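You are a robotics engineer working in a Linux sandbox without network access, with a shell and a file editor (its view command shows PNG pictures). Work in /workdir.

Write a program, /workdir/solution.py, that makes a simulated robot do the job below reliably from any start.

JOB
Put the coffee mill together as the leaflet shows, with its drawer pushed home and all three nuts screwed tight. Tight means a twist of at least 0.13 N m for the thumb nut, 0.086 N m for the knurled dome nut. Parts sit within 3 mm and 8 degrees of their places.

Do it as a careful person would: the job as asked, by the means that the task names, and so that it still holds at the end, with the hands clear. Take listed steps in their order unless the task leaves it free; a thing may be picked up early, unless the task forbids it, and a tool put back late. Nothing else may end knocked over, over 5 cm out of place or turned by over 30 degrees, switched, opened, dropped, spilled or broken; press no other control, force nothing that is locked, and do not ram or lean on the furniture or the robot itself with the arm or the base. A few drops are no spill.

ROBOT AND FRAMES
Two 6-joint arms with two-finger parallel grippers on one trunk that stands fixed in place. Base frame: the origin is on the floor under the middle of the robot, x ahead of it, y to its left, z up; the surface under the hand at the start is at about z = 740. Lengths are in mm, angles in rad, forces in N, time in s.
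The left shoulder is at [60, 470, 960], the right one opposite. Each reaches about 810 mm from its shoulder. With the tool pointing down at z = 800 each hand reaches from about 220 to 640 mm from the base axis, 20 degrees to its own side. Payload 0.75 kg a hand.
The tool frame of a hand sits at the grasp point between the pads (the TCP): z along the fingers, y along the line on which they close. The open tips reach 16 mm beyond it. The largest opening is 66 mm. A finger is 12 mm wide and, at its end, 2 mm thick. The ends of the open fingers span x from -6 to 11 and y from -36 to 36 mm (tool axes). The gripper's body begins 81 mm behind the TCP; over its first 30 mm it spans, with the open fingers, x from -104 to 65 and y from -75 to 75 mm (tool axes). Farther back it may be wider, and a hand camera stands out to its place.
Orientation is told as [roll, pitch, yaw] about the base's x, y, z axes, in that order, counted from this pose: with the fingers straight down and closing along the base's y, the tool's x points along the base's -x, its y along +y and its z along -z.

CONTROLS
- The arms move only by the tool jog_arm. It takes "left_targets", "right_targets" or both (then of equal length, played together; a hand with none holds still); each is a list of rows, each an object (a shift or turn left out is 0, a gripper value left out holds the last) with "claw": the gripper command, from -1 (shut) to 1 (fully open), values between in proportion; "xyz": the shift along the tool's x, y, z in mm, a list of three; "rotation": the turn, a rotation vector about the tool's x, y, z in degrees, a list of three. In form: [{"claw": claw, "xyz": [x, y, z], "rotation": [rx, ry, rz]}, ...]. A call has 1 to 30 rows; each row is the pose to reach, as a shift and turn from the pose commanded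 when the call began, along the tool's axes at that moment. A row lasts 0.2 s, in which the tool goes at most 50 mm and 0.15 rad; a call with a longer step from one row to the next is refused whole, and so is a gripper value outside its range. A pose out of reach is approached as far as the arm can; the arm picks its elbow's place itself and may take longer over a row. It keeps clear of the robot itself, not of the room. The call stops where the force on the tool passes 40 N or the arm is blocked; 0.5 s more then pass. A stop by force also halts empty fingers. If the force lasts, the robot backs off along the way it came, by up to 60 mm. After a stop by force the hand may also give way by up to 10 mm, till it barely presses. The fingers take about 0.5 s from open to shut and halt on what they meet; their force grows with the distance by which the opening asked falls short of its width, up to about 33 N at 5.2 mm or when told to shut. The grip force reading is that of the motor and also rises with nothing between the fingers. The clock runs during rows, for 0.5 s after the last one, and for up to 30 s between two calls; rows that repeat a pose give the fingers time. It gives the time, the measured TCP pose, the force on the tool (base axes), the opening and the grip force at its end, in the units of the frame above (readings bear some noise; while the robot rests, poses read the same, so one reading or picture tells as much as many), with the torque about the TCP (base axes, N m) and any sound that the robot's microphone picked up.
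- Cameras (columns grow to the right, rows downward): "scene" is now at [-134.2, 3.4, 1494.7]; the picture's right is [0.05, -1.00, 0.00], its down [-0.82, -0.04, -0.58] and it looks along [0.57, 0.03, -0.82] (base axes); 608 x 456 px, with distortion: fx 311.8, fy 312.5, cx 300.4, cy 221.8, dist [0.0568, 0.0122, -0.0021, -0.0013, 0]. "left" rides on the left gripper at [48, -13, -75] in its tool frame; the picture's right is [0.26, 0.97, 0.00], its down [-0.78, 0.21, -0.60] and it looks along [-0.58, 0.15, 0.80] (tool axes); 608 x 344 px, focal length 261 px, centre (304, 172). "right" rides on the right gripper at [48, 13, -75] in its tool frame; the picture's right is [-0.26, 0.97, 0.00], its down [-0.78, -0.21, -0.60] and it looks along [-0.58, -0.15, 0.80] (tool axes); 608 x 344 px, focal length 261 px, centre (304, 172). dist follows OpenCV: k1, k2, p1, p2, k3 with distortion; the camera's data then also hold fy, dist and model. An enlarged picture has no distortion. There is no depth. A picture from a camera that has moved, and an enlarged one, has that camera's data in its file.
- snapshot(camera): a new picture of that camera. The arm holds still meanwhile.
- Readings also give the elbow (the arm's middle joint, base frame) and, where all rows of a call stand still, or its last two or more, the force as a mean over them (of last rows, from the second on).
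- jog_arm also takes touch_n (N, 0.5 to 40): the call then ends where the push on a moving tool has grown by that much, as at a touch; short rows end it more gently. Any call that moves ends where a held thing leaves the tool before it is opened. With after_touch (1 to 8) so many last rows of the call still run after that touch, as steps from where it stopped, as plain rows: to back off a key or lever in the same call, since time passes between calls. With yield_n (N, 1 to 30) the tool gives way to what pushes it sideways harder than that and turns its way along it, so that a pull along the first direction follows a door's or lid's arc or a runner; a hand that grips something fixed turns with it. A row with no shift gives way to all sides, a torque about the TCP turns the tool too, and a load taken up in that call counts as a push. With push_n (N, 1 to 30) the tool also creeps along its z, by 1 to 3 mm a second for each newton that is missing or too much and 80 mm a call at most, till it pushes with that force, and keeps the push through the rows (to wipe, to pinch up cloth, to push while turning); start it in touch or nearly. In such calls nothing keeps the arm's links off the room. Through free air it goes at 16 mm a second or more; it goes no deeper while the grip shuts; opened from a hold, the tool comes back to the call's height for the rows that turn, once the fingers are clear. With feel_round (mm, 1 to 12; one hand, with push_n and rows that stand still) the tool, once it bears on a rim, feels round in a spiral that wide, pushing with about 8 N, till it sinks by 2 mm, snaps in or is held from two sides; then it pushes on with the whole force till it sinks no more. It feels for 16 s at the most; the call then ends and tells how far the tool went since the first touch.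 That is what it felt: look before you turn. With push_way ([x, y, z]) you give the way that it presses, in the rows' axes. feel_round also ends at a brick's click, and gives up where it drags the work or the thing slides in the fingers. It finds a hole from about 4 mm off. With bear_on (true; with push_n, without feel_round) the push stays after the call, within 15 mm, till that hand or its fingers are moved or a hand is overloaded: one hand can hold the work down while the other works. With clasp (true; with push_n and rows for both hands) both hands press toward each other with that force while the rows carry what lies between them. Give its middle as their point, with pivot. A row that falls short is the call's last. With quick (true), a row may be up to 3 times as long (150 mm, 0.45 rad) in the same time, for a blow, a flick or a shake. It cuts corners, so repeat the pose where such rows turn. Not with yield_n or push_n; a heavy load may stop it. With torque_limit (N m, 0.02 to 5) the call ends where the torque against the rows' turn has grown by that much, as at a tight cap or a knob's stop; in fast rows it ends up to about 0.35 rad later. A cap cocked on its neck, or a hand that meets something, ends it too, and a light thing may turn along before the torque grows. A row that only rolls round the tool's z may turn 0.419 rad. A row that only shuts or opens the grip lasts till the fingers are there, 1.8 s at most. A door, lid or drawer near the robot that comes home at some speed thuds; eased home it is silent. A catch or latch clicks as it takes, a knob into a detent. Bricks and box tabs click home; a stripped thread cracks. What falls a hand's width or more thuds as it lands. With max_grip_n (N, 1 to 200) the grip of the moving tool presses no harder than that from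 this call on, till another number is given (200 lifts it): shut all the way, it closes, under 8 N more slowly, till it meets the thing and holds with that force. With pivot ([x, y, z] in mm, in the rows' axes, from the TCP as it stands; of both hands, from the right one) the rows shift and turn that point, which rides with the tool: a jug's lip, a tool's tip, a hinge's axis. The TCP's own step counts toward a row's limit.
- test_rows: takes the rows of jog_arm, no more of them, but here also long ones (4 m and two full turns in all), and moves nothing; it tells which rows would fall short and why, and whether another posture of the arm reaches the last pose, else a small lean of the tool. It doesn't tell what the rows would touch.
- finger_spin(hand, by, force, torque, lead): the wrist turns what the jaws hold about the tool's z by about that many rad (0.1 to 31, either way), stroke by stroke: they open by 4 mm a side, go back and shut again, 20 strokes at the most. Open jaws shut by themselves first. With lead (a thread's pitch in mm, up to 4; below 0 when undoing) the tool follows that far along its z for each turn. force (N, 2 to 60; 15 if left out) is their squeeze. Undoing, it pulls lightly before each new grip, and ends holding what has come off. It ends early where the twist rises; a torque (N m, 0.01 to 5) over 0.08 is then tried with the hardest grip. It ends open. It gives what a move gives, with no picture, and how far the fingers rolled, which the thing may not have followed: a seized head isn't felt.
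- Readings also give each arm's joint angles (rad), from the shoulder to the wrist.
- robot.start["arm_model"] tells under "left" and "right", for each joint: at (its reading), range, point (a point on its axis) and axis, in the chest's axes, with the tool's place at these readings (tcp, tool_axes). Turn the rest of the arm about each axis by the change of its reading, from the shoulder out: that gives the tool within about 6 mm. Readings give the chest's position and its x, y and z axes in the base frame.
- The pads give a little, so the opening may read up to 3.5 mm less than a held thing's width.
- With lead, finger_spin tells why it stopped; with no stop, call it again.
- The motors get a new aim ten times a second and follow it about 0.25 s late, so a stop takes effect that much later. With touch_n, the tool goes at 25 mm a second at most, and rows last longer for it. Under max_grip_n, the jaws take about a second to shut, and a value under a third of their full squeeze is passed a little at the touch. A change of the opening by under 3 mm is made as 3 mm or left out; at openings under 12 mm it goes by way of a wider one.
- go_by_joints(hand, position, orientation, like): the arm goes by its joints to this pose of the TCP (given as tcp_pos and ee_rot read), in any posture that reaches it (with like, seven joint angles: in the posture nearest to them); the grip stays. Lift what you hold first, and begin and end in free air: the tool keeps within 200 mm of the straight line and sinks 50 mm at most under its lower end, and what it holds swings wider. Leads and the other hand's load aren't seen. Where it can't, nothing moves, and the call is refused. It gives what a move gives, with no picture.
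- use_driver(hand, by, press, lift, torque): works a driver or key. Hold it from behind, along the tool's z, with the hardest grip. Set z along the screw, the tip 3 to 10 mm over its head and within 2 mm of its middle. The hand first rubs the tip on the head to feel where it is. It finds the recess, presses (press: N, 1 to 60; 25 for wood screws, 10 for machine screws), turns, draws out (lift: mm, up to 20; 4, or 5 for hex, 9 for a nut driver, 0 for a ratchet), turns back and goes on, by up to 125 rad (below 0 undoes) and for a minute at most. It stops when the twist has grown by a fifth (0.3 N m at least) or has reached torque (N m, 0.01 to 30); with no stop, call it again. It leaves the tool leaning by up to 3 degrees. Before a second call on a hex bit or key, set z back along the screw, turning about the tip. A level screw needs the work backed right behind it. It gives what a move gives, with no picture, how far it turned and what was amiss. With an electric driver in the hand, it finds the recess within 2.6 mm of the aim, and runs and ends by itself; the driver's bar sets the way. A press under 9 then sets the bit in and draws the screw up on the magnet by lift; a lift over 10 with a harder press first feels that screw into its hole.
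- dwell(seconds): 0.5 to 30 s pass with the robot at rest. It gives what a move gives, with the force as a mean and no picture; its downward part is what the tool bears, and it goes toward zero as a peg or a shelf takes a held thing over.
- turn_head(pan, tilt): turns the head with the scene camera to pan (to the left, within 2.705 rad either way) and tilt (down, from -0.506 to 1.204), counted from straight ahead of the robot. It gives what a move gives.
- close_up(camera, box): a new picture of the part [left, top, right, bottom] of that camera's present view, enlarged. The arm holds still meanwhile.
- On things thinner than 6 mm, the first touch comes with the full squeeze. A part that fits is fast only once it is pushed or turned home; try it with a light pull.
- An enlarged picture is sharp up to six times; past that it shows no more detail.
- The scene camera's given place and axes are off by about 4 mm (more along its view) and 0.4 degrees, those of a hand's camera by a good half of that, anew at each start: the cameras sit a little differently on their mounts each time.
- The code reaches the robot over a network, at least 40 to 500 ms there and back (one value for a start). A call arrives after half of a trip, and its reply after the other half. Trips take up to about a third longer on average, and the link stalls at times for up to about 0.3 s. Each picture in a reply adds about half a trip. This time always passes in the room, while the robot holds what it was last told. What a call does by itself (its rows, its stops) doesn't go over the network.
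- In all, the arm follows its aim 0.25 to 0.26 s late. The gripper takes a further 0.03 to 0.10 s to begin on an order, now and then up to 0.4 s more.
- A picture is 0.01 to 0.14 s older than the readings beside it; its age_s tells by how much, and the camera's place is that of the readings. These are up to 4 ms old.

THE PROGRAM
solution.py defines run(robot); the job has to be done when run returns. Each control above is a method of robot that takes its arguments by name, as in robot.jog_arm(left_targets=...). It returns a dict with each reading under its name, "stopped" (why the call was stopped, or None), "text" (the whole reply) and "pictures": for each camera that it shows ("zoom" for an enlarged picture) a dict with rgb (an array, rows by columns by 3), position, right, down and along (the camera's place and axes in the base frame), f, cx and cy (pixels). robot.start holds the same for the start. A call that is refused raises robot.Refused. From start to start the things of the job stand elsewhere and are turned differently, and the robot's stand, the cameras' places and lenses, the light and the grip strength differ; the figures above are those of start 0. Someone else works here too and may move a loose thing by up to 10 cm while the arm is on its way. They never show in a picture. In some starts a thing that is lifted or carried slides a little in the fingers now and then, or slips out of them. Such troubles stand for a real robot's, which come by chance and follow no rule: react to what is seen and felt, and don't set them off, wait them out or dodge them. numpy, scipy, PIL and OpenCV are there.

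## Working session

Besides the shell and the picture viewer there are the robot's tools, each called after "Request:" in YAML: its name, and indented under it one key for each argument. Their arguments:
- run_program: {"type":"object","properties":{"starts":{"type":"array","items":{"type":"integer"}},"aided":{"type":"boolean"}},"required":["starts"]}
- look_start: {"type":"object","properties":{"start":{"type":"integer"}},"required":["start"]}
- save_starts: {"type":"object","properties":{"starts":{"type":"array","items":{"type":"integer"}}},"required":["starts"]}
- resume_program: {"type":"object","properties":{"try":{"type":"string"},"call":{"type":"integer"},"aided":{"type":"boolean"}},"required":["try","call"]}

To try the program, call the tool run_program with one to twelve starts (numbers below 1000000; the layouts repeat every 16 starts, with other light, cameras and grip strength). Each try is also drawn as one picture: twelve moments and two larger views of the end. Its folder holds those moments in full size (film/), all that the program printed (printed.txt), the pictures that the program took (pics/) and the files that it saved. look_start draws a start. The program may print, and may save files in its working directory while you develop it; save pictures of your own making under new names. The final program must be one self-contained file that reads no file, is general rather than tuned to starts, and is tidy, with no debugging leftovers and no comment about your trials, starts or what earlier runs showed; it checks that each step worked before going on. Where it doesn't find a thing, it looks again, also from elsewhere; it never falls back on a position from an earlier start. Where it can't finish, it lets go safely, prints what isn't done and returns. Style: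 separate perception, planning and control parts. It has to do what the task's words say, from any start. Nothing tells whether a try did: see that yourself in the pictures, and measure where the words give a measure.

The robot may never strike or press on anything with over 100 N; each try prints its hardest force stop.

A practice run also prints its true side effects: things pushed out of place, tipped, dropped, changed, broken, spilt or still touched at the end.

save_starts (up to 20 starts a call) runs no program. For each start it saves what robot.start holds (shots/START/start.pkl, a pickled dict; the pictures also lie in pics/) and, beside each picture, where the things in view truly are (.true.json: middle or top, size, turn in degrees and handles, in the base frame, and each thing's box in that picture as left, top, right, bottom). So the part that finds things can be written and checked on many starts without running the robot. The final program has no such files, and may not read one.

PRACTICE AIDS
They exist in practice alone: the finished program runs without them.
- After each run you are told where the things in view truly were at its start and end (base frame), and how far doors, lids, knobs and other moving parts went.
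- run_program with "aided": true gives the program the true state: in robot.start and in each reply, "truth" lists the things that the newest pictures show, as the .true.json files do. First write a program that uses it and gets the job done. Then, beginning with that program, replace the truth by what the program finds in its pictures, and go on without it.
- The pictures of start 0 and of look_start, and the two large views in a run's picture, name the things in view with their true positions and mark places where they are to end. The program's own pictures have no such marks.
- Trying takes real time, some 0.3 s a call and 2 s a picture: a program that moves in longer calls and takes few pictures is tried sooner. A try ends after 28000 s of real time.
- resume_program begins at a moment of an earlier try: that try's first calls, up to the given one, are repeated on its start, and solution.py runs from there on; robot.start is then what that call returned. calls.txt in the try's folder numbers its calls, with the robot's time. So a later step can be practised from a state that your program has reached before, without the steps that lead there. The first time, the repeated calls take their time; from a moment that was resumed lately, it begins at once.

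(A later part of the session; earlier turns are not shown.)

```bash
cd /workdir; cat src/d_survey.py src/e_kin.py
```

```text
# =============================================================================
# Perception: finding the parts on the table.
# =============================================================================


def ring_of(radius, z, n=6):
    return circle(radius, z, n).tolist()


class Kind:
    """A sort of part: its shape, after how many degrees it looks the same, and spots of its colours."""

    def __init__(self, name, mesh, period, tips, **spots):
        self.name, self.mesh, self.period, self.tips = name, mesh, period, tips
        self.spots = [(colour, np.array(point, float)) for colour, points in spots.items() for point in points]
        self.shape = [(mesh, HERE)]
        self.twist = 3.0 if name in ("hopper", "crank", "spindle") else 0.0
        self.slide = 36.0 if name == "spindle" else 12.0


KINDS = {kind.name: kind for kind in (
    Kind("box", BOX, 360, False, red=[[x, y, LID_Z] for x in (-64, 0, 64) for y in (-64, 0, 64) if x or y],
         brass=[[STUD_XY, STUD_XY, 95], [-STUD_XY, -STUD_XY, 95]], steel=ring_of(11, POCKET_Z, 4)),
    Kind("hopper", HOPPER, 180, True, brass=ring_of(38, 40, 8) + [[x, 0, 3] for x in (-75, -55, 55, 75)]),
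    Kind("ring", RING, 60, True, steel=ring_of(19.5, 23, 12)),
    Kind("crank", CRANK, 360, True, steel=[[0, 0, 8], [20, 0, 3], [35, 0, 3], [50, 0, 3]],
         red=[[80, 0, 18], [80, 0, 30]]),
    Kind("drawer", DRAWER, 360, True, red=[[x, -35, 36] for x in (-24, -12, 0, 12, 24)], brass=[[0, -50, 24]],
         plain=[[x, y, 30] for x in (-26, 26) for y in (10, 50)]),
    Kind("spindle", SPINDLE, 60, False, steel=ring_of(5, 24, 4) + [[0, 0, 33]], plain=ring_of(25, 24, 4)),
    Kind("thumb nut", THUMB_NUT, 0, False, brass=ring_of(6.5, 15) + [[0, 0, 5], [0, 0, 10]], plain=ring_of(24, 8)),
    Kind("dome nut", DOME_NUT, 0, False, chrome=ring_of(4, 18, 4), plain=ring_of(22, 12)))}
BOARDS = {"left": Mesh(block((-120, 120), (-95, 95), (0, 9.5))), "right": Mesh(block((-120, 120), (-105, 105), (0, 9.5)))}
TABLE_X, TABLE_Y = (200.0, 790.0), (-500.0, 560.0)
FARTHEST_X = 715.0
PLAN_SCALE = 0.7


def ramp(value, low, high):
    return np.clip((value - low) / (high - low), 0.0, 1.0)


def colour_maps(view):
    """How much each pixel looks like each material, judged against the table. Paper and the robot count as plain."""
    light = np.log(cv2.GaussianBlur(view.rgb.astype(np.float32), (0, 0), 1.2) + 8.0)
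    light -= np.median(light[::4, ::4].reshape(-1, 3), axis=0)
    warm, yellow, dark = light[..., 0] - light[..., 1], light[..., 1] - light[..., 2], -light.mean(2)
    grey = ramp(-warm, 0.08, 0.17) * ramp(-yellow, 0.08, 0.2)
    maps = {"brass": ramp(yellow, 0.2, 0.42)}
    maps["red"] = ramp(warm, 0.04, 0.12) * ramp(dark, 0.15, 0.35) * (1 - maps["brass"])
    maps["steel"] = np.maximum(ramp(dark, 0.35, 0.7) * ramp(-warm, -0.06, 0.04), grey)
    maps["chrome"] = grey * ramp(-dark, -0.7, -0.4)
    sheets = cv2.morphologyEx((grey > 0.5).astype(np.uint8), cv2.MORPH_OPEN, np.ones((31, 61), np.uint8))
    sheets = cv2.dilate(cv2.morphologyEx(sheets, cv2.MORPH_CLOSE, np.ones((1, 301), np.uint8)), np.ones((15, 151), np.uint8))
    maps = {colour: shares * (1 - sheets) for colour, shares in maps.items()}
    maps["plain"] = 1 - np.max(list(maps.values()), axis=0)
    return maps


def covered(view, mesh, pose):
    """The pixels that a body takes up."""
    mask = np.zeros(view.rgb.shape[:2], np.uint8)
    for face in np.round(view.project(apply(pose, mesh.faces))).astype(np.int32):
        cv2.fillConvexPoly(mask, face, 1)
    return cv2.dilate(mask, np.ones((7, 7), np.uint8)) > 0


class Survey:
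    """What stands where in a plan view. Things that have been found hide what is looked for later."""

    GRID = 3.0

    def __init__(self, plan):
        self.plan, self.colours, self.bodies = plan, colour_maps(plan), []

    def add(self, mesh, pose):
        self.bodies.append((mesh, pose))
        mask = covered(self.plan, mesh, pose)
        for colour, shares in self.colours.items():
            shares[mask] = 0.7 if colour == "plain" else 0.0

    def guesses(self, kind, stance, count):
        """The poses at which the colours fit best."""
        maps = {colour: cv2.GaussianBlur(shares, (0, 0), 2.5) for colour, shares in self.colours.items()}
        size = (int((FARTHEST_X - TABLE_X[0]) / self.GRID), int((TABLE_Y[1] - TABLE_Y[0]) / self.GRID))
        cells = np.array([[0, 0], [100, 0], [0, 100]], np.float32)
        period, peaks = kind.period if stance is HERE else 360, []
        level = TABLE_Z if kind.mesh is BOX else (TABLE_Z + BOARD_Z) / 2
        for yaw in np.arange(0.0, max(period, 1.0), 10.0):
            first = upright(TABLE_X[0], TABLE_Y[0], level, yaw) @ stance
            own, plain = [], []
            for colour, point in kind.spots:
                pixels = self.plan.project(apply(first, point) + np.c_[cells, np.zeros(3)] * self.GRID)
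                warp = cv2.getAffineTransform(cells, pixels.astype(np.float32))
                shares = cv2.warpAffine(maps[colour], warp, size, flags=cv2.INTER_LINEAR | cv2.WARP_INVERSE_MAP)
                (plain if colour == "plain" else own).append(shares)
            match = np.mean(own, axis=0) * (0.3 + 0.7 * np.mean(plain, axis=0) if plain else 1.0)
            for row, column in zip(*np.nonzero((match >= cv2.dilate(match, np.ones((9, 9)))) & (match > 0.25))):
                peaks.append((match[row, column], yaw, shift(column * self.GRID, row * self.GRID, 0.0) @ first))
        kept = []
        for match, yaw, pose in sorted(peaks, key=lambda peak: -peak[0]):
            middle = apply(pose, kind.mesh.middle)
            if all(length(middle - apply(other, kind.mesh.middle)) > 20 or abs(wrap(yaw - its, max(period, 1))) > 25
                   for _, its, other in kept):
                kept.append((match, yaw, pose))
                if len(kept) == count:
                    break
        return [(match, pose) for match, _, pose in kept]

    def slid(self, kind, pose, reach):
        """How well the outline matches at its best shift within reach mm, and the pose there."""
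        middle = apply(pose, kind.mesh.middle)
        outline = Outline(self.plan, [(kind.mesh, pose)], self.bodies, 6.0, 150)
        match, offset = self.plan.edge_map.best_shifts(outline, reach / PLAN_SCALE)[0]
        there = self.plan.on_level(self.plan.project(middle) + offset, middle[2])
        return match * min(len(outline) / 20, 1.0), shift(there - middle) @ pose

    def refined(self, kind, pose):
        """Turns and tips a guess for as long as its outline matches better."""
        match, pose = self.slid(kind, pose, 8 + kind.mesh.radius / 3)
        for degrees in (10.0, 10.0, 5.0, 5.0, 2.5):
            middle = apply(pose, kind.mesh.middle)
            ways = [*([Z, -Z] if kind.period else []), *(circle(1, 0, 8) if kind.tips else [])]
            tried = [self.slid(kind, turn(way, degrees, middle) @ pose, 8 + kind.mesh.radius / 6) for way in ways]
            match, pose = max([(match, pose), *tried], key=lambda one: one[0])
        return match, pose

    def find(self, kind, stance=HERE):
        """The best fit of a kind of part, or None."""
        starts = [(colours, *self.refined(kind, guess))
                  for colours, guess in self.guesses(kind, stance, 12 if kind.period == 360 else 8)]
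        lean, fits = 4.0 if kind.tips else 0.6, []
        for colours, _, pose in sorted(starts, key=lambda start: -start[1] - 0.2 * start[0])[:4]:
            spread = doubt([8, 8, 6 if kind.mesh is BOX else 1], [lean, lean, 6])
            fit = fit_pose([self.plan], kind.shape, pose, spread, screens=self.bodies, reaches=(12, 8, 6, 4, 3, 3))
            fits.append((fit.score + 0.3 * colours, fit))
        return max(fits, key=lambda fit: fit[0])[1] if fits else None

    def find_mill(self, shape, last):
        """The box with what is fitted to it, turned the same way round as it last was."""
        fits = [] if last is None else [fit_near([self.plan], shape, last, doubt([10, 10, 3], [0.3, 0.3, 4]), 30.0)]
        if not fits or fits[0].score < 0.5:
            fit = self.find(KINDS["box"])
            if fit and last is not None and abs(wrap(yaw_of(fit.pose) - yaw_of(last))) > 90:
                fit.pose = fit.pose @ turn(Z, 180)
            fits += [fit] if fit else []
        if not fits or max(fit.score for fit in fits) < 0.25:
            raise Trouble("the box is not in sight")
        return max(fits, key=lambda fit: fit.score)

    def find_board(self, side):
        mesh, fits = BOARDS[side], []
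        edges = EdgeMap(self.plan, 4)
        for yaw in range(-12, 13, 2):
            pose = upright(540.0, 230.0 if side == "left" else -190.0, TABLE_Z, yaw)
            match, offset = edges.best_shifts(Outline(self.plan, [(mesh, pose)], (), 10.0, 150), 230)[0]
            there = self.plan.on_level(self.plan.project(pose[:3, 3]) + offset, TABLE_Z)
            fits.append((match, shift(there - pose[:3, 3]) @ pose))
        pose = max(fits, key=lambda fit: fit[0])[1]
        return fit_pose([self.plan], [(mesh, HERE)], pose, doubt([8, 8, 0.3], [0.1, 0.1, 3]), screens=self.bodies)


def opening_shows(view, box):
    """Above 0 where a view shows the drawer's dark opening at the box's -y, below 0 where it shows a plain wall."""
    xs, zs = (grid.ravel() for grid in np.meshgrid(np.arange(-56.0, 57.0, 2.0), np.arange(13.0, 40.0, 2.0)))
    points = apply(box, np.stack([xs, np.full(len(xs), -60.5), zs], 1))
    pixels = view.project(points)
    seen = view.holds(pixels) & ~view.hidden(points, [(BOX, box), *view.screens])
    facing = unit(view.eye - points.mean(0)) @ -box[:3, 1]
    inner, outer = seen & (np.abs(xs) < 25), seen & (np.abs(xs) > 34)
    if facing < 0.1 or min(inner.sum(), outer.sum()) < 15:
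        return 0.0
    light = cv2.remap(view.rgb.mean(2).astype(np.float32), pixels[None].astype(np.float32), None, cv2.INTER_LINEAR)[0] + 5
    return facing * (np.log(np.percentile(light[outer], 30) / np.percentile(light[inner], 30)) - 0.35)


class Thing:
    def __init__(self, kind, pose):
        self.kind, self.pose = kind, pose

    @property
    def body(self):
        return self.kind.mesh, self.pose

    @property
    def middle(self):
        return apply(self.pose, self.kind.mesh.middle)


SURVEY_ORDER = ("hopper", "ring", "crank", "drawer", "spindle", "thumb nut", "dome nut")


class Bench:
    """What is known to be where: the box, the parts that are fitted to it, the loose parts and the boards."""

    def __init__(self, link):
        link.call("turn_head", pan=0.0, tilt=0.85)
        picture = link.call("snapshot", camera="scene")["pictures"]["scene"]
        self.camera, self.head = Camera(link, "scene", picture), View(picture).pose
        self.box, self.fitted, self.loose, self.boards, self.cups = None, [], [], [], []
        self.views, self.plan = [], None

    @property
    def mill(self):
        """The box with what is fitted to it, as a shape."""
        return [(BOX, HERE), *(part.body for part in self.fitted)]

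    def bodies(self, without=None):
        mill = [] if without is self.box else [(mesh, self.box.pose @ place) for mesh, place in self.mill]
        return [*mill, *(thing.body for thing in self.loose if thing is not without), *self.cups]

    def part(self, name):
        """The part of a kind that was fitted last."""
        return [part for part in self.fitted if part.kind.name == name][-1]

    def nearest(self, name):
        """The loose part of a kind that is nearest to the box."""
        things = [thing for thing in self.loose if thing.kind.name == name]
        if not things:
            raise Trouble(f"no {name} is in sight")
        return min(things, key=lambda thing: length(thing.middle - self.box.middle))

    def room(self, without=None):
        return Room(self.bodies(without), self.boards)

    def photograph(self):
        xs, ys = np.linspace(*TABLE_X, 3), np.linspace(TABLE_Y[0] + 25, TABLE_Y[1] - 25, 4)
        self.views = [self.camera.close_up(self.head, rectangle(xs[i:], ys[k:], TABLE_Z), 12.0)
                      for i in range(2) for k in range(3)]

    def survey(self, held=()):
        """Finds everything in the newest photographs, but for the things that are held."""
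        for view in self.views:
            view.pose = self.head
        self.plan = plan_view(self.views, (TABLE_X[0] - 10, TABLE_X[1] + 40), TABLE_Y, PLAN_SCALE)
        survey = Survey(self.plan)
        self.box = Thing(KINDS["box"], level(survey.find_mill(self.mill, self.box and self.box.pose).pose))
        for mesh, place in self.mill:
            survey.add(mesh, self.box.pose @ place)
        self.loose = []
        for name in SURVEY_ORDER:
            for _ in range(1 + (name == "thumb nut") - sum(part.kind.name == name for part in (*self.fitted, *held))):
                fit = survey.find(KINDS[name])
                if fit and fit.score > 0.25:
                    self.loose.append(Thing(KINDS[name], fit.pose))
                    survey.add(KINDS[name].mesh, fit.pose)
        self.boards = [(BOARDS[side], survey.find_board(side).pose) for side in BOARDS]
        for thing in self.loose:
            self.set_down(thing)
        self.cups = self.cups or [(CUP, thing.pose) for thing in self.loose if thing.kind.name == "spindle"]

    def set_down(self, thing):
        """Moves a thing along the line of sight until it rests on the table or a board."""
        ray, room = thing.middle - self.head[:3, 3], Room([], self.boards)
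        skin = apply(thing.pose, thing.kind.mesh.skin)
        for drop in np.arange(-12.0, 15.0):
            step = ray * drop / -ray[2]
            if (skin[:, 2] + step[2] - room.floor(skin + step, -3.0)).min() < 0.5:
                break
        thing.pose = shift(step) @ thing.pose

    def aim_head(self, box):
        """Corrects the head camera's axes so that it sees the box where the hands do."""
        eye, lid = self.head[:3, 3], Z * LID_Z
        seen, felt = unit(apply(self.box.pose, lid) - eye), unit(apply(box, lid) - eye)
        self.head = spin(np.cross(seen, felt), eye) @ self.head

# =============================================================================
# Planning: what the arms reach.
# =============================================================================


class Kinematics:
    """One arm: waist, shoulder, elbow and a wrist whose three axes meet."""

    def __init__(self, model, chest):
        used = [0, 1, 3, 4, 5, 6]
        self.axes, self.points = unit(np.array(model["axis"])[used]), np.array(model["point"])[used] + chest
        self.at, self.range = np.array(model["at"])[used], np.array(model["range"])[used]
        self.shoulder, elbow, wrist = self.points[[1, 2, 4]]
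        self.upper, self.fore = length(elbow - self.shoulder), length(wrist - elbow)
        self.hand = length(np.array(model["tcp"]) + chest - wrist)
        self.side = float(np.sign(self.axes[0, 2]))
        rise = unit(elbow - self.shoulder)
        self.crook = float(np.arctan2(rise @ (turn(Z, np.degrees(self.side * self.at[0]))[:3, 0]), rise[2]) - self.at[1])

    def frames(self, q):
        """The elbow's place, the wrist's place and the tool's axes."""
        plane = spin(Z * self.side * q[0])
        elbow = self.shoulder + (plane @ spin(Y * (q[1] + self.crook)))[:3, 2] * self.upper
        forearm = plane @ spin(Y * (q[1] + q[2]))
        tool = forearm @ spin(Z * self.side * q[3]) @ spin(Y * q[4]) @ spin(Z * self.side * q[5])
        return elbow, elbow + forearm[:3, 2] * self.fore, tool[:3, :3]

    def forward(self, q):
        _, wrist, axes = self.frames(q)
        return pose_of(axes, wrist + axes[:, 2] * self.hand)

    def jacobian(self, q):
        """The tool's step, as gap() gives it, per rad of each joint."""
        here = self.forward(q)
        return np.array([gap(here, self.forward(q + step)) for step in np.eye(6) * 1e-4]).T / 1e-4

    def stretch(self, pose):
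        """How far the wrist is from the shoulder with the tool at this pose."""
        return length(pose[:3, 3] - pose[:3, 2] * self.hand - self.shoulder)

    def solve(self, pose):
        """The joint angles for a pose, with the elbow up and the wrist bent down."""
        reach = pose[:3, 3] - pose[:3, 2] * self.hand - self.shoulder
        span = min(length(reach), self.upper + self.fore - 1e-3)
        waist = np.arctan2(reach[1], reach[0])
        bend = np.arccos((span ** 2 - self.upper ** 2 - self.fore ** 2) / (2 * self.upper * self.fore))
        lean = (np.arctan2(length(reach[:2]), reach[2])
                - np.arctan2(self.fore * np.sin(bend), self.upper + self.fore * np.cos(bend)))
        rest = (spin(Z * waist) @ spin(Y * (lean + bend)))[:3, :3].T @ pose[:3, :3]
        roll, twist = np.arctan2(rest[1, 2], rest[0, 2]), np.arctan2(rest[2, 1], -rest[2, 0])
        return np.array([self.side * waist, lean - self.crook, bend + self.crook,
                         self.side * roll, np.arccos(np.clip(rest[2, 2], -1, 1)), self.side * twist])
```

```bash
cd /workdir; cat src/f_plan.py
```

```text
# =============================================================================
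# Planning: room for the hand, grips and ways.
# =============================================================================


class Solid:
    """Convex pieces that move together, to measure their distance from other things."""

    def __init__(self, *pieces):
        self.pieces = [np.reshape(piece, (-1, 3)) for piece in pieces]
        self.corners = np.concatenate(self.pieces)
        self.planes = [np.unique(ConvexHull(piece).equations.round(3), axis=0).astype(np.float32) for piece in self.pieces]

    def distance(self, points, limit):
        """The distance to the nearest of the points, negative inside, and limit at the most."""
        for piece, planes in zip(self.pieces, self.planes):
            near = points[np.all((points > piece.min(0) - limit) & (points < piece.max(0) + limit), axis=1)]
            if len(near):
                limit = min(limit, float((near @ planes[:, :3].T + planes[:, 3]).max(1).min()))
        return limit


def hand_solid(opening, *loads):
    """The gripper in the tool frame, with the boxes round what it carries: pairs of a mesh and its pose."""
    finger = finger_lofts(opening, -72.0)[0]
    carried = [apply(pose, block(*zip(mesh.corners.min(0), mesh.corners.max(0)))) for mesh, pose in loads]
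    return Solid(finger, finger * [1, -1, 1], block((-104, 65), (-75, 75), (-200, -81)),
                 block((-30, 65), (-45, 45), (-81, -68)), *carried)


ROBOT_PLATE = Mesh(block((150, 182), (-320, 320), (800, 835)))


class Room:
    """Bodies on the table that a hand has to keep clear of."""

    def __init__(self, bodies, boards=()):
        self.boards = boards
        self.points = np.concatenate([ROBOT_PLATE.skin, *(apply(pose, mesh.skin) for mesh, pose in bodies)])

    def floor(self, points, border=0.0):
        """The height of the table or board under each point."""
        heights = np.full(len(points), TABLE_Z)
        for mesh, pose in self.boards:
            over = np.all(np.abs(apply(inverse(pose), points)[:, :2]) < mesh.corners.max(0)[:2] + border, axis=1)
            heights[over] = BOARD_Z
        return heights

    def headroom(self, solid, pose):
        corners = apply(pose, solid.corners)
        return float((corners[:, 2] - self.floor(corners, 3.0)).min())

    def clearance(self, solid, pose, limit=20.0):
        corners = apply(pose, solid.corners)
        near = np.all((self.points > corners.min(0) - limit) & (self.points < corners.max(0) + limit), axis=1)
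        return solid.distance(apply(inverse(pose), self.points[near]).astype(np.float32), limit)


def strain(arm, pose):
    """How awkward a pose is for an arm: 0 for an easy one, infinite where it is out of reach."""
    stretch, joints = arm.stretch(pose), arm.solve(pose)
    if stretch > 597 or not 0.3 < joints[4] < 2.1 or abs(joints[3]) > 1.7 or abs(joints[5]) > 2.9:
        return np.inf
    excess = np.array([(stretch - 500) / 60, (stretch - 560) / 20, (0.7 - joints[4]) / 0.25, (abs(joints[5]) - 2.5) / 0.4])
    return float((np.maximum(excess, 0.0) ** 2).sum())


class Grip:
    """The tool's pose in a part's frame, the width that it holds and the opening to come with."""

    def __init__(self, point, tips, azimuth, lean, width, opening, cost=0.0, middle=2.5):
        """The pads meet the part at point and reach down to the height tips. A lean lowers the camera's side."""
        angle = np.radians(lean)
        beyond = (point[2] - tips - 5 * abs(np.sin(angle))) / np.cos(angle)
        self.pose = shift(point) @ turn(Z, azimuth) @ turn(Y, -lean) @ TOOL_DOWN @ shift(-middle, 0.0, beyond - 16.0)
        self.point, self.lean, self.width, self.opening = point, lean, width, opening
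        self.cost = cost + (lean / 25) ** 2


LEANS = range(-30, 51, 5)
GRIPS = {
    "box": [Grip(apply(turn(Z, side), (0, 46.5, 82.5)), 76.5, side + flip, lean, 47, 63, side % 180 == 0)
            for side in range(0, 360, 90) for flip in (0, 180) for lean in LEANS],
    "drawer": [Grip((0, -17, 22), 12, 90, lean, 56, 66) for lean in LEANS],
    "ring": [Grip((0, 0, 19.5), 13.5, azimuth, lean, 44, 62) for azimuth in range(30, 360, 60) for lean in LEANS],
    "spindle": [Grip((0, 0, 49), 49 - 7 * np.cos(np.radians(lean)) - 5 * np.sin(np.radians(lean)), azimuth, lean, 10, 40)
                for azimuth in range(0, 360, 15) for lean in range(0, 36, 5)],
    "hopper": [Grip((0, 0, 46.5), 37, side + off, lean, 22, 42, (off / 15) ** 2)
               for side in (90, 270) for off in (-30, -15, 0, 15, 30) for lean in LEANS],
    "crank": [Grip((0, 0, 7), 2, side + off, lean, 20, 44, (off / 15) ** 2 + side / 90)
              for side in (0, 180) for off in (-30, -15, 0, 15, 30) for lean in LEANS],
    "thumb nut": [Grip((0, 0, 10), 4, azimuth, lean, 19.5, 42) for azimuth in range(0, 360, 15) for lean in LEANS],
    "dome nut": [Grip((0, 0, 8), 2.5, azimuth, lean, 21.5, 44) for azimuth in range(0, 360, 15) for lean in LEANS]}
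STAND_OFF = 65.0
DRAWER_PUSH = Grip((0, -38, 19), 16.5, 90, 30, 30, 30, middle=-1.33)


def backed(pose, distance):
    return pose @ shift(0.0, 0.0, -distance)


def raised(pose, height):
    return shift(0.0, 0.0, height) @ pose


def crowding(room, grip, tool):
    """How narrow it is for the open hand on its way to a grip: 0 in the open, infinite where it would hit."""
    solid = hand_solid(grip.opening)
    gap_left = min(room.clearance(solid, backed(tool, distance), 15.0) for distance in (0.0, 20.0, STAND_OFF))
    return np.inf if gap_left < 2.5 or room.headroom(solid, tool) < -4.0 else ((15.0 - gap_left) / 6) ** 2


def arc(first, last, lift):
    """Joint angles from 0 to 1 along a way that the shoulder raises by lift rad in between."""
    def course(share):
        rise = lift * min(1.0, share / 0.2, (1 - share) / 0.2)
        ahead = np.clip((share - 0.15) / 0.7, 0.0, 1.0) if lift else share
        return first + (last - first) * ahead + rise * np.array([0.0, -1.0, 0.0, 0.0, 0.6, 0.0])

    return course


def plan_way(arm, room, solid, first, last):
    """The lowest arc between two postures that is nowhere nearer to things than at its ends, or than 25 mm."""
    def gaps(course):
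        poses = [arm.forward(course(share)) for share in np.linspace(0.0, 1.0, 25)]
        return np.array([min(room.clearance(solid, pose, 25.0), room.headroom(solid, pose)) for pose in poses])

    best = None
    for lift in (0.0, 0.06, 0.12, 0.2, 0.3, 0.4):
        course = arc(first, last, lift)
        along = gaps(course)
        wanted = np.minimum(np.minimum(along[0] + np.arange(25) * 3.0, along[-1] + np.arange(25)[::-1] * 3.0), 25.0)
        short = (wanted - along).max()
        if best is None or short < best[0]:
            best = short, course
        if short < 2.0:
            break
    return best[1]


BOX_SOLID = Solid(block((-70, 70), (-70, 70), (0, LID_Z)))
WORK_X, WORK_Y, WORK_YAW = 303.0, -80.0, 180.0


def level(pose):
    """A pose of the box as it stands on the table."""
    middle = apply(pose, Z * LID_Z)
    return upright(middle[0], middle[1], TABLE_Z, yaw_of(pose))


def plan_box_ways(box, room):
    """Lists of poses that draw the box out from between the boards and turn it to where both hands reach it."""
    start, yaw, best = box[:2, 3], yaw_of(box), None
    for aside in (0.0, 15.0, -15.0, 35.0, -35.0):
        goal = np.array([WORK_X, WORK_Y + aside])
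        for slant in (0.0, 0.1, -0.1, 0.25, -0.25):
            out = np.array([WORK_X, start[1] + slant * (start[0] - WORK_X)]) if start[0] > WORK_X + 25 else start
            ways = []
            for angle in (wrap(WORK_YAW - yaw), wrap(WORK_YAW - yaw) - np.copysign(360.0, wrap(WORK_YAW - yaw))):
                draw = np.linspace(0, 1, 1 + int(length(out - start) / 15), endpoint=False)
                swivel = np.linspace(0, 1, 2 + int(max(length(goal - out) / 15, abs(angle) / 8)))
                ways.append([upright(*(start + (out - start) * s), TABLE_Z, yaw) for s in draw]
                            + [upright(*(out + (goal - out) * s), TABLE_Z, yaw + angle * s) for s in swivel])
            cost = abs(aside) / 10 + abs(slant) * 4 + max(20.0 - room.clearance(BOX_SOLID, pose) for pose in ways[0][2:] or ways[0])
            if best is None or cost < best[0]:
                best = cost, ways[:1]
    return best[1]


def plan_box_stroke(arms, way, room):
    """The arm and grip that take the box farthest along a way, and the poses up to there."""
    best = (np.inf,)
    for name, arm in arms.items():
        for grip in GRIPS["box"]:
            worst = strain(arm, way[0] @ grip.pose) + 0.3 * strain(arm, backed(way[0] @ grip.pose, STAND_OFF))
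            roll, count = arm.solve(way[0] @ grip.pose)[5], 0
            for pose in way if worst < np.inf else ():
                tool = pose @ grip.pose
                if strain(arm, tool) > max(worst, 6.0) or abs(arm.solve(tool)[5] - roll) > 1.0:
                    break
                roll, count = arm.solve(tool)[5], count + 1
            cost = grip.cost + worst + 0.5 * (len(way) - count) + 3.0 * (count < len(way))
            if count > 1 and cost < best[0]:
                cost += crowding(room, grip, way[0] @ grip.pose)
                best = min(best, (cost, name, grip, way[:count]), key=lambda choice: choice[0])
    return best[1:]


def plan_viewpoint(arm, target, distance):
    """A pose on the arm's own side from which the hand's camera sees a point between the open fingers."""
    facing = turn(Z, heading(target - arm.shoulder))
    poses = [shift(target) @ facing @ turn(Y, -lean) @ TOOL_DOWN @ shift(distance * 0.5, 0, -distance) for lean in range(0, 50, 5)]
    return min(poses, key=lambda pose: strain(arm, pose) + tilt_of(pose @ TOOL_DOWN) / 20)


def seats(place, step):
    """A part's place in the box's frame, in each of the turns that will do."""
    return [place @ turn(Z, angle) for angle in np.arange(0.0, 360.0, step)]


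class Thread:
    """How a nut is screwed down: to what height, with what twist, and how the fingers stand over its seat."""

    def __init__(self, seat, least, wanted, tips, headings):
        self.seat, self.least, self.wanted, self.tips, self.headings = seat, least, wanted, tips, headings


class Step:
    """A part with its places and the way that it goes in. At each gate, so many mm short of its place, it enters something."""

    def __init__(self, name, places, way, above, gates, point=ORIGIN, thread=None):
        self.name, self.places, self.way = name, places, np.array(way, float)
        self.above, self.gates, self.point, self.thread = above, gates, np.array(point, float), thread

    def short_of(self, place, distance):
        return shift(-self.way * distance) @ place


CRANK_Z = 146.0
STUD_THREAD = Thread(90.7, 0.13, 0.21, 7.5, (45, 225))
SPINDLE_THREAD = Thread(CRANK_Z + 13, 0.086, 0.18, 4.0, range(0, 360, 15))
STEPS = [Step("drawer", [shift(0, -28.4, 9.5)], Y, 112.0, [88.6], (0, 57, 0)),
         Step("ring", seats(shift(0, 0, POCKET_Z), 60), -Z, 32.0, [11.3]),
         Step("spindle", seats(shift(0, 0, 60.7), 15), -Z, 54.0, [24.0, 14.0]),
         Step("hopper", seats(upright(0, 0, LID_Z + 1, 45), 180), -Z, 98.0, [40.5, 15.7], (0, 0, 30)),
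         Step("thumb nut", seats(shift(STUD_XY, STUD_XY, 96.9), 15), -Z, 24.0, [5.8], thread=STUD_THREAD),
         Step("thumb nut", seats(shift(-STUD_XY, -STUD_XY, 96.9), 15), -Z, 24.0, [5.8], thread=STUD_THREAD),
         Step("crank", seats(shift(0, 0, CRANK_Z), 60), -Z, 38.0, [22.2, 11.4]),
         Step("dome nut", seats(shift(0, 0, CRANK_Z + 16.8), 15), -Z, 22.0, [5.4], thread=SPINDLE_THREAD)]
BLOCK_HEADING = 70.0
SPINDLE_PLAY = 0.8


def plan_places(step, bench):
    """A step's places, as what is already fitted has left them."""
    if step.name == "crank":
        places = [turn(Z, yaw_of(bench.part("spindle").pose)) @ place for place in step.places]
        return [place for place in places if 30 <= (yaw_of(bench.box.pose @ place) - BLOCK_HEADING) % 360 < 150]
    if step.name == "dome nut":
        return [shift(bench.part("crank").pose[:3, 0] * [1, 1, 0] * SPINDLE_PLAY) @ place for place in step.places]
    return step.places


def plan_block(box):
    """The pose in which a level hand's shut fingers stand in the way of the crank's knob."""
    return shift(box[:3, 3]) @ turn(Z, BLOCK_HEADING) @ shift(71.0, 0.0, CRANK_Z + 12) @ turn(Y, 88) @ TOOL_DOWN


STROKE = 45.0
PIVOT = np.array([2.5, 0.0, 10.0])


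def plan_strokes(arm, box, seat, thread):
    """The tool's pose in the box's frame halfway through a stroke on a nut."""
    def cost(stance):
        ends = [box @ stance @ turn(Z, angle, PIVOT) for angle in (-STROKE, 0.0, STROKE)]
        return sum(strain(arm, pose) + (arm.solve(pose)[5] / 2) ** 2 for pose in ends)

    return min((upright(*seat + Z * thread.tips, angle) @ TOOL_DOWN @ shift(-PIVOT[0], 0.0, -16.0) for angle in thread.headings),
               key=cost)


def plan_place(arm, held, goals, room, opening):
    """The cost and the number of the goal at which a part that is held so is best put down."""
    solid, best = hand_solid(opening), (np.inf, 0)
    costs = [strain(arm, goal @ inverse(held)) + 0.5 * strain(arm, raised(goal @ inverse(held), 40.0))
             + (arm.solve(goal @ inverse(held))[5] / 2) ** 2 for goal in goals]
    for number in np.argsort(costs):
        if costs[number] >= best[0]:
            break
        gap_left = room.clearance(solid, goals[number] @ inverse(held), 10.0)
        best = min(best, (costs[number] + ((10.0 - gap_left) / 4) ** 2, number))
    return best


def plan_pick(arms, thing, goals, room, goal_room):
    """The cost, arm and grip with which a part is best taken to one of some goals."""
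    choices, best = [], (np.inf, None, None)
    for name, arm in arms.items():
        for grip in GRIPS[thing.kind.name]:
            tool = thing.pose @ grip.pose
            choices.append((grip.cost + strain(arm, tool) + 0.3 * strain(arm, backed(tool, STAND_OFF)), name, grip))
    for cost, name, grip in sorted(choices, key=lambda choice: choice[0]):
        if cost >= best[0]:
            break
        cost += crowding(room, grip, thing.pose @ grip.pose)
        if cost < best[0]:
            cost += plan_place(arms[name], inverse(grip.pose), goals, goal_room, grip.width)[0]
            best = min(best, (cost, name, grip), key=lambda choice: choice[0])
    return best
```

```bash
cd /workdir; cat src/g_hand.py
```

```text
# =============================================================================
# Control: the hands.
# =============================================================================


class Trouble(Exception):
    """A step did not go as it should."""


class Link:
    """The robot's calls, with the newest readings kept."""

    def __init__(self, robot):
        self.robot, self.readings = robot, robot.start

    def call(self, name, **arguments):
        try:
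            reply = getattr(self.robot, name)(**arguments)
        except self.robot.Refused as refusal:
            raise Trouble(f"{name} was refused: {refusal}") from refusal
        if "left_tcp_pos" in reply:
            self.readings = reply
        return reply


FULL_OPENING = 66.0
SAG = np.array([0.0, -17.0, -9.0, 0.0, 1.0, 0.0]) / 1000
BIG = np.array([True, True, True, False, False, False])
MOST_SLACK = np.array([20.0, 60.0, 40.0, 6.0, 6.0, 6.0]) / 1000
OFFSET_SPREAD = np.array([25.0, 20.0, 25.0, 60.0, 50.0, 50.0]) / 1000
OFFSET_DRIFT = np.array([2.0, 2.5, 3.0, 6.0, 6.0, 6.0]) / 1000
ROW_TURN = 0.12


def claw_for(opening):
    return float(np.clip(2 * opening / FULL_OPENING - 1, -1.0, 1.0))


class Hand:
    """One arm with its gripper and camera. Its poses are true ones, as far as they are known."""

    def __init__(self, link, name):
        self.link, self.name = link, name
        start = link.robot.start
        self.arm = Kinematics(start["arm_model"][name], np.array(start["chest position"]))
        self.camera = Camera(link, name, start["pictures"][name])
        self.mount = inverse(self.read) @ View(start["pictures"][name]).pose
        self.slack, self.offsets, self.travel = np.zeros(6), np.zeros(6), 0.0
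        self.load, self.load_width = None, 0.0
        at_tool = self.arm.jacobian(self.joints)[:3] / 6.0
        self.doubt = np.linalg.inv(np.diag(OFFSET_SPREAD ** -2) + at_tool.T @ at_tool)

    def reading(self, key):
        return np.array(self.link.readings[f"{self.name}_{key}"])

    @property
    def read(self):
        """The tool's pose as the motors tell it."""
        return pose_of(Rotation.from_euler("xyz", self.reading("ee_rot")).as_matrix(), self.reading("tcp_pos")) @ TOOL_DOWN

    @property
    def pose(self):
        return self.arm.forward(self.joints + self.offsets)

    @property
    def joints(self):
        return self.arm.solve(self.read)

    @property
    def opening(self):
        return float(self.reading("gripper_width"))

    @property
    def twist(self):
        """The torque against a roll about the tool's z, with the wrist's friction in it."""
        return float(-self.reading("ft_torque") @ self.pose[:3, 2])

    def joints_for(self, pose):
        return self.arm.solve(pose) - self.offsets

    def friction(self, joints):
        """How far the command has to lead each of the three big joints before it moves."""
        reach = length((self.arm.frames(joints)[1] - self.arm.shoulder)[:2])
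        return np.array([3.5, np.clip(0.06 * reach - 16.0, 8.0, 18.0), 5.5, 0.0, 0.0, 0.0]) / 1000

    def play(self, path, opening=None, rows_each=1, lead=None, **options):
        """Goes through joint angles, a row each. The big joints get a lead; the wrist's misses count half, as they scatter."""
        start = before = self.joints
        origin = inverse(self.arm.forward(start + SAG + self.slack))
        slack, poses = self.slack * BIG if lead is None else lead, [HERE]
        for joints in path:
            way = np.clip((joints - before) / 0.002, -1.0, 1.0)
            slack = slack + way * np.maximum(self.friction(joints) - np.sign(way) * slack, 0.0)
            last, pose, before = poses[-1], origin @ self.arm.forward(joints + SAG + slack), joints
            step = gap(last, pose)
            count = max(rows_each, 1 + int(max(length(step[:3]) / 48.0, length(step[3:]) / (0.4 if options.get("quick") else 0.145))))
            poses += [between(last, pose, (k + 1) / count) for k in range(count)]
        claw = {} if opening is None else {"claw": claw_for(opening)}
        rows = [{"xyz": pose[:3, 3].tolist(), "rotation": np.degrees(rotvec_of(pose)).tolist(), **claw} for pose in poses[1:31]]
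        reply = self.link.call("jog_arm", **{f"{self.name}_targets": rows}, **options)
        slid = np.clip(np.abs(self.joints - start) / 0.08, 0.0, 1.0)
        slack = slack + (before - self.joints) * np.where(BIG, 1.0 - slid, 0.5)
        self.slack = np.zeros(6) if reply["stopped"] else np.clip(slack, -MOST_SLACK, MOST_SLACK)
        self.travel += 0.05 + length((self.joints - start)[:5]) + 0.1 * abs((self.joints - start)[5])
        if self.load and self.opening < self.load_width - 5.0:
            name, self.load = self.load.kind.name, None
            raise Trouble(f"the {name} has slipped out of the fingers")
        return reply

    def follow(self, course, step, **options):
        """Goes along joint angles that are given as a function from 0 to 1, at step mm a row."""
        shares = np.linspace(0.0, 1.0, 21)
        poses = [self.arm.forward(course(share)) for share in shares]
        steps = np.array([gap(a, b) for a, b in zip(poses, poses[1:])])
        rates = np.maximum(np.linalg.norm(steps[:, :3], axis=1) / step, np.linalg.norm(steps[:, 3:], axis=1) / ROW_TURN)
        marks = np.r_[0.0, np.cumsum(rates + 1e-6)]
        count = int(np.ceil(marks[-1]))
        path = [course(share) for share in np.interp(np.arange(1, count + 1) / count * marks[-1], marks, shares)]
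        for part in np.array_split(path, 1 + count // 27):
            reply = self.play(part, **options)
            if reply["stopped"]:
                break
        return reply

    def line(self, goal, step=15.0, **options):
        """Goes to a pose in a straight line."""
        start = self.pose
        return self.follow(lambda share: self.joints_for(between(start, goal, share)), step, **options)

    def travel_to(self, goal, room, opening=None):
        """Goes to a pose over whatever is in the way."""
        solid = hand_solid(max(self.opening, opening or 0.0), *([self.load.body] if self.load else []))
        course = plan_way(self.arm, room, solid, self.joints + self.offsets, self.arm.solve(goal))
        return self.follow(lambda share: course(share) - self.offsets, 25.0 if self.load else 35.0, opening=opening)

    @property
    def carried(self):
        """The pose of what the hand holds."""
        return self.pose @ self.load.pose

    def tool_for(self, pose):
        """The tool's pose that brings what it holds to a pose."""
        return pose @ inverse(self.load.pose)

    def miss(self, goal, point):
        return gap(self.pose @ shift(point), goal @ shift(point))

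    def nudge(self, goal, point=ORIGIN, way=Z, **options):
        """One small move of a point that rides with the tool. It is most exact across a way, and spares the big joints."""
        joints = self.joints
        weights = np.eye(6) / 0.009
        weights[:3, :3] = np.eye(3) / 0.5 - np.outer(way, way) * (1 / 0.5 - 1 / 1.0)
        effect = self.arm.jacobian(joints + self.offsets)
        effect[:3] -= cross_matrix(goal[:3, :3] @ point) @ effect[3:]
        effect, miss, choices = weights @ effect, weights @ self.miss(goal, point), []
        for free in product((False, True), repeat=3):
            used, step = np.r_[free, True, True, True], np.zeros(6)
            step[used] = np.linalg.lstsq(effect[:, used], miss, rcond=None)[0]
            turned_round = (step * self.slack < 0) * np.minimum(np.abs(self.slack) / 0.01, 1.0) * BIG
            choices.append((length(effect @ step - miss) ** 2 + 0.2 * sum(free) + 1.5 * turned_round.sum(), step))
        return self.play([joints + min(choices, key=lambda choice: choice[0])[1]], rows_each=3, **options)

    def settle(self, goal, within=1.0, point=ORIGIN, way=Z, tries=5):
        """Brings a point that rides with the tool to its place, and the tool nearly to its axes."""
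        for _ in range(tries):
            miss = self.miss(goal, point)
            along = miss[:3] @ way
            if max(length(miss[:3] - way * along), abs(along) * 0.6, length(miss[3:]) * 70.0) < within:
                break
            self.nudge(goal, point, way)

    def roll(self, goal, point, **options):
        """Turns the upright tool to a goal's heading with the wrist alone, and keeps a point of it over the goal's.
        The big joints creep meanwhile, so they are given a slight lead towards the goal."""
        first, last = self.joints + self.offsets, self.arm.solve(goal)
        lead = np.clip(2.0 * (last - first), -0.6 * self.friction(first), 0.6 * self.friction(first))
        joints, path = first.copy(), []
        for share in np.linspace(0.0, 1.0, 2 + int(abs(last[5] - first[5]) / (0.38 if options.get("quick") else 0.13)))[1:]:
            joints[5] = first[5] + (last[5] - first[5]) * share
            for _ in range(2):
                here, effect = self.arm.forward(joints), self.arm.jacobian(joints)[:, 3:5]
                effect = effect[:3] - cross_matrix(here[:3, :3] @ point) @ effect[3:]
                joints[3:5] += np.linalg.solve(effect[:2], (apply(goal, point) - apply(here, point))[:2])
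            path.append(joints - self.offsets)
        return self.play(path, lead=lead, **options)

    def grip(self, opening, **options):
        """Opens or shuts the fingers to so many mm, and tells the opening that they come to."""
        self.link.call("jog_arm", **{f"{self.name}_targets": [{"claw": claw_for(opening)}]}, **options)
        return self.opening

    def look(self, points=None, margin=0.0):
        view = self.camera.close_up(self.pose @ self.mount, points, margin)
        view.screens = [(finger_screen(self.opening), self.pose)]
        return view

    def locate(self, view, shape, expected, own_doubt, reach, screens=(), least=0.35):
        """Fits a resting thing in a view of this hand, and learns from it how far the joints' readings are off."""
        self.doubt = self.doubt + np.diag(OFFSET_DRIFT ** 2) * min(self.travel, 1.0)
        self.travel, before = 0.0, self.pose
        effect = -self.arm.jacobian(self.joints + self.offsets)
        effect[:3] -= cross_matrix(expected[:3, 3] - before[:3, 3]) @ effect[3:]
        spread = effect @ self.doubt @ effect.T + own_doubt
        roll = np.degrees(np.sqrt(np.trace(spread[3:, 3:]) / 3))
        rolls = np.arange(-2, 3) * 3.0 if roll > 2 else (-2.0, 0.0, 2.0) if roll > 0.8 else (0.0,)
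        fit = fit_near([view], shape, expected, spread, reach, screens, rolls, (0.95, 1.0, 1.05) if reach > 12 else (1.0,))
        if fit.score >= least:
            gain = self.doubt @ effect.T @ np.linalg.inv(spread)
            self.offsets = self.offsets + gain @ gap(expected, fit.pose)
            self.doubt = self.doubt - gain @ (spread - fit.covariance) @ gain.T
            change = self.pose @ inverse(before)
            fit.pose, view.pose = change @ fit.pose, change @ view.pose
            view.screens = [(mesh, change @ pose) for mesh, pose in view.screens]
        return fit

    def locate_load(self, view, screens=()):
        """Fits what the hand holds in a view of its own. It may have slid down or swung round between the pads."""
        tool, load = self.pose, self.load
        play = doubt([1.5, 0.3, 1.5], [0.6, 3.0, 0.6], -load.pose[:3, 3])
        play[3:, 3:] += np.outer(load.pose[:3, 2], load.pose[:3, 2]) * np.radians(load.kind.twist) ** 2
        axes = np.kron(np.eye(2), tool[:3, :3])
        play = axes @ play @ axes.T
        fit = fit_near([view], load.kind.shape, self.carried, play, 4.0, screens, (0.0,))
        down = unit(-tool[2, :3] * [1, 0, 1])
        guesses = [tool @ shift(down * drop) @ turn(Y, swing, PIVOT) @ load.pose
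                   for drop in np.arange(0.0, load.kind.slide + 1, 4.0) for swing in range(-18, 19, 6) if drop or swing]
        slid = fit_best(view, load.kind.shape, guesses, play, 2.5, screens, max(20, fit.count // 2))
        if slid.score > fit.score + 0.06 and slid.count > fit.count / 2:
            print("  SLID", g6(self.carried, slid.pose), fit.score, slid.score)  #dev
            fit = slid
        if fit.score >= 0.3:
            load.pose = inverse(tool) @ fit.pose
        return fit

    def find_mount(self):
        """Finds from the open fingers how the camera sits on the hand."""
        fingers = finger_lines(self.opening)
        view = self.camera.close_up(self.mount, [[4, -33, 16], [4, 33, 16], [0, -36, -14], [0, 36, -14]], 8.0)
        fit = fit_near([view], [(fingers, HERE)], HERE, doubt(2.5, 0.2, view.eye), 10.0, rolls=(0.0,))
        if fit.score > 0.3:
            self.mount = inverse(fit.pose) @ self.mount
        return fit
```

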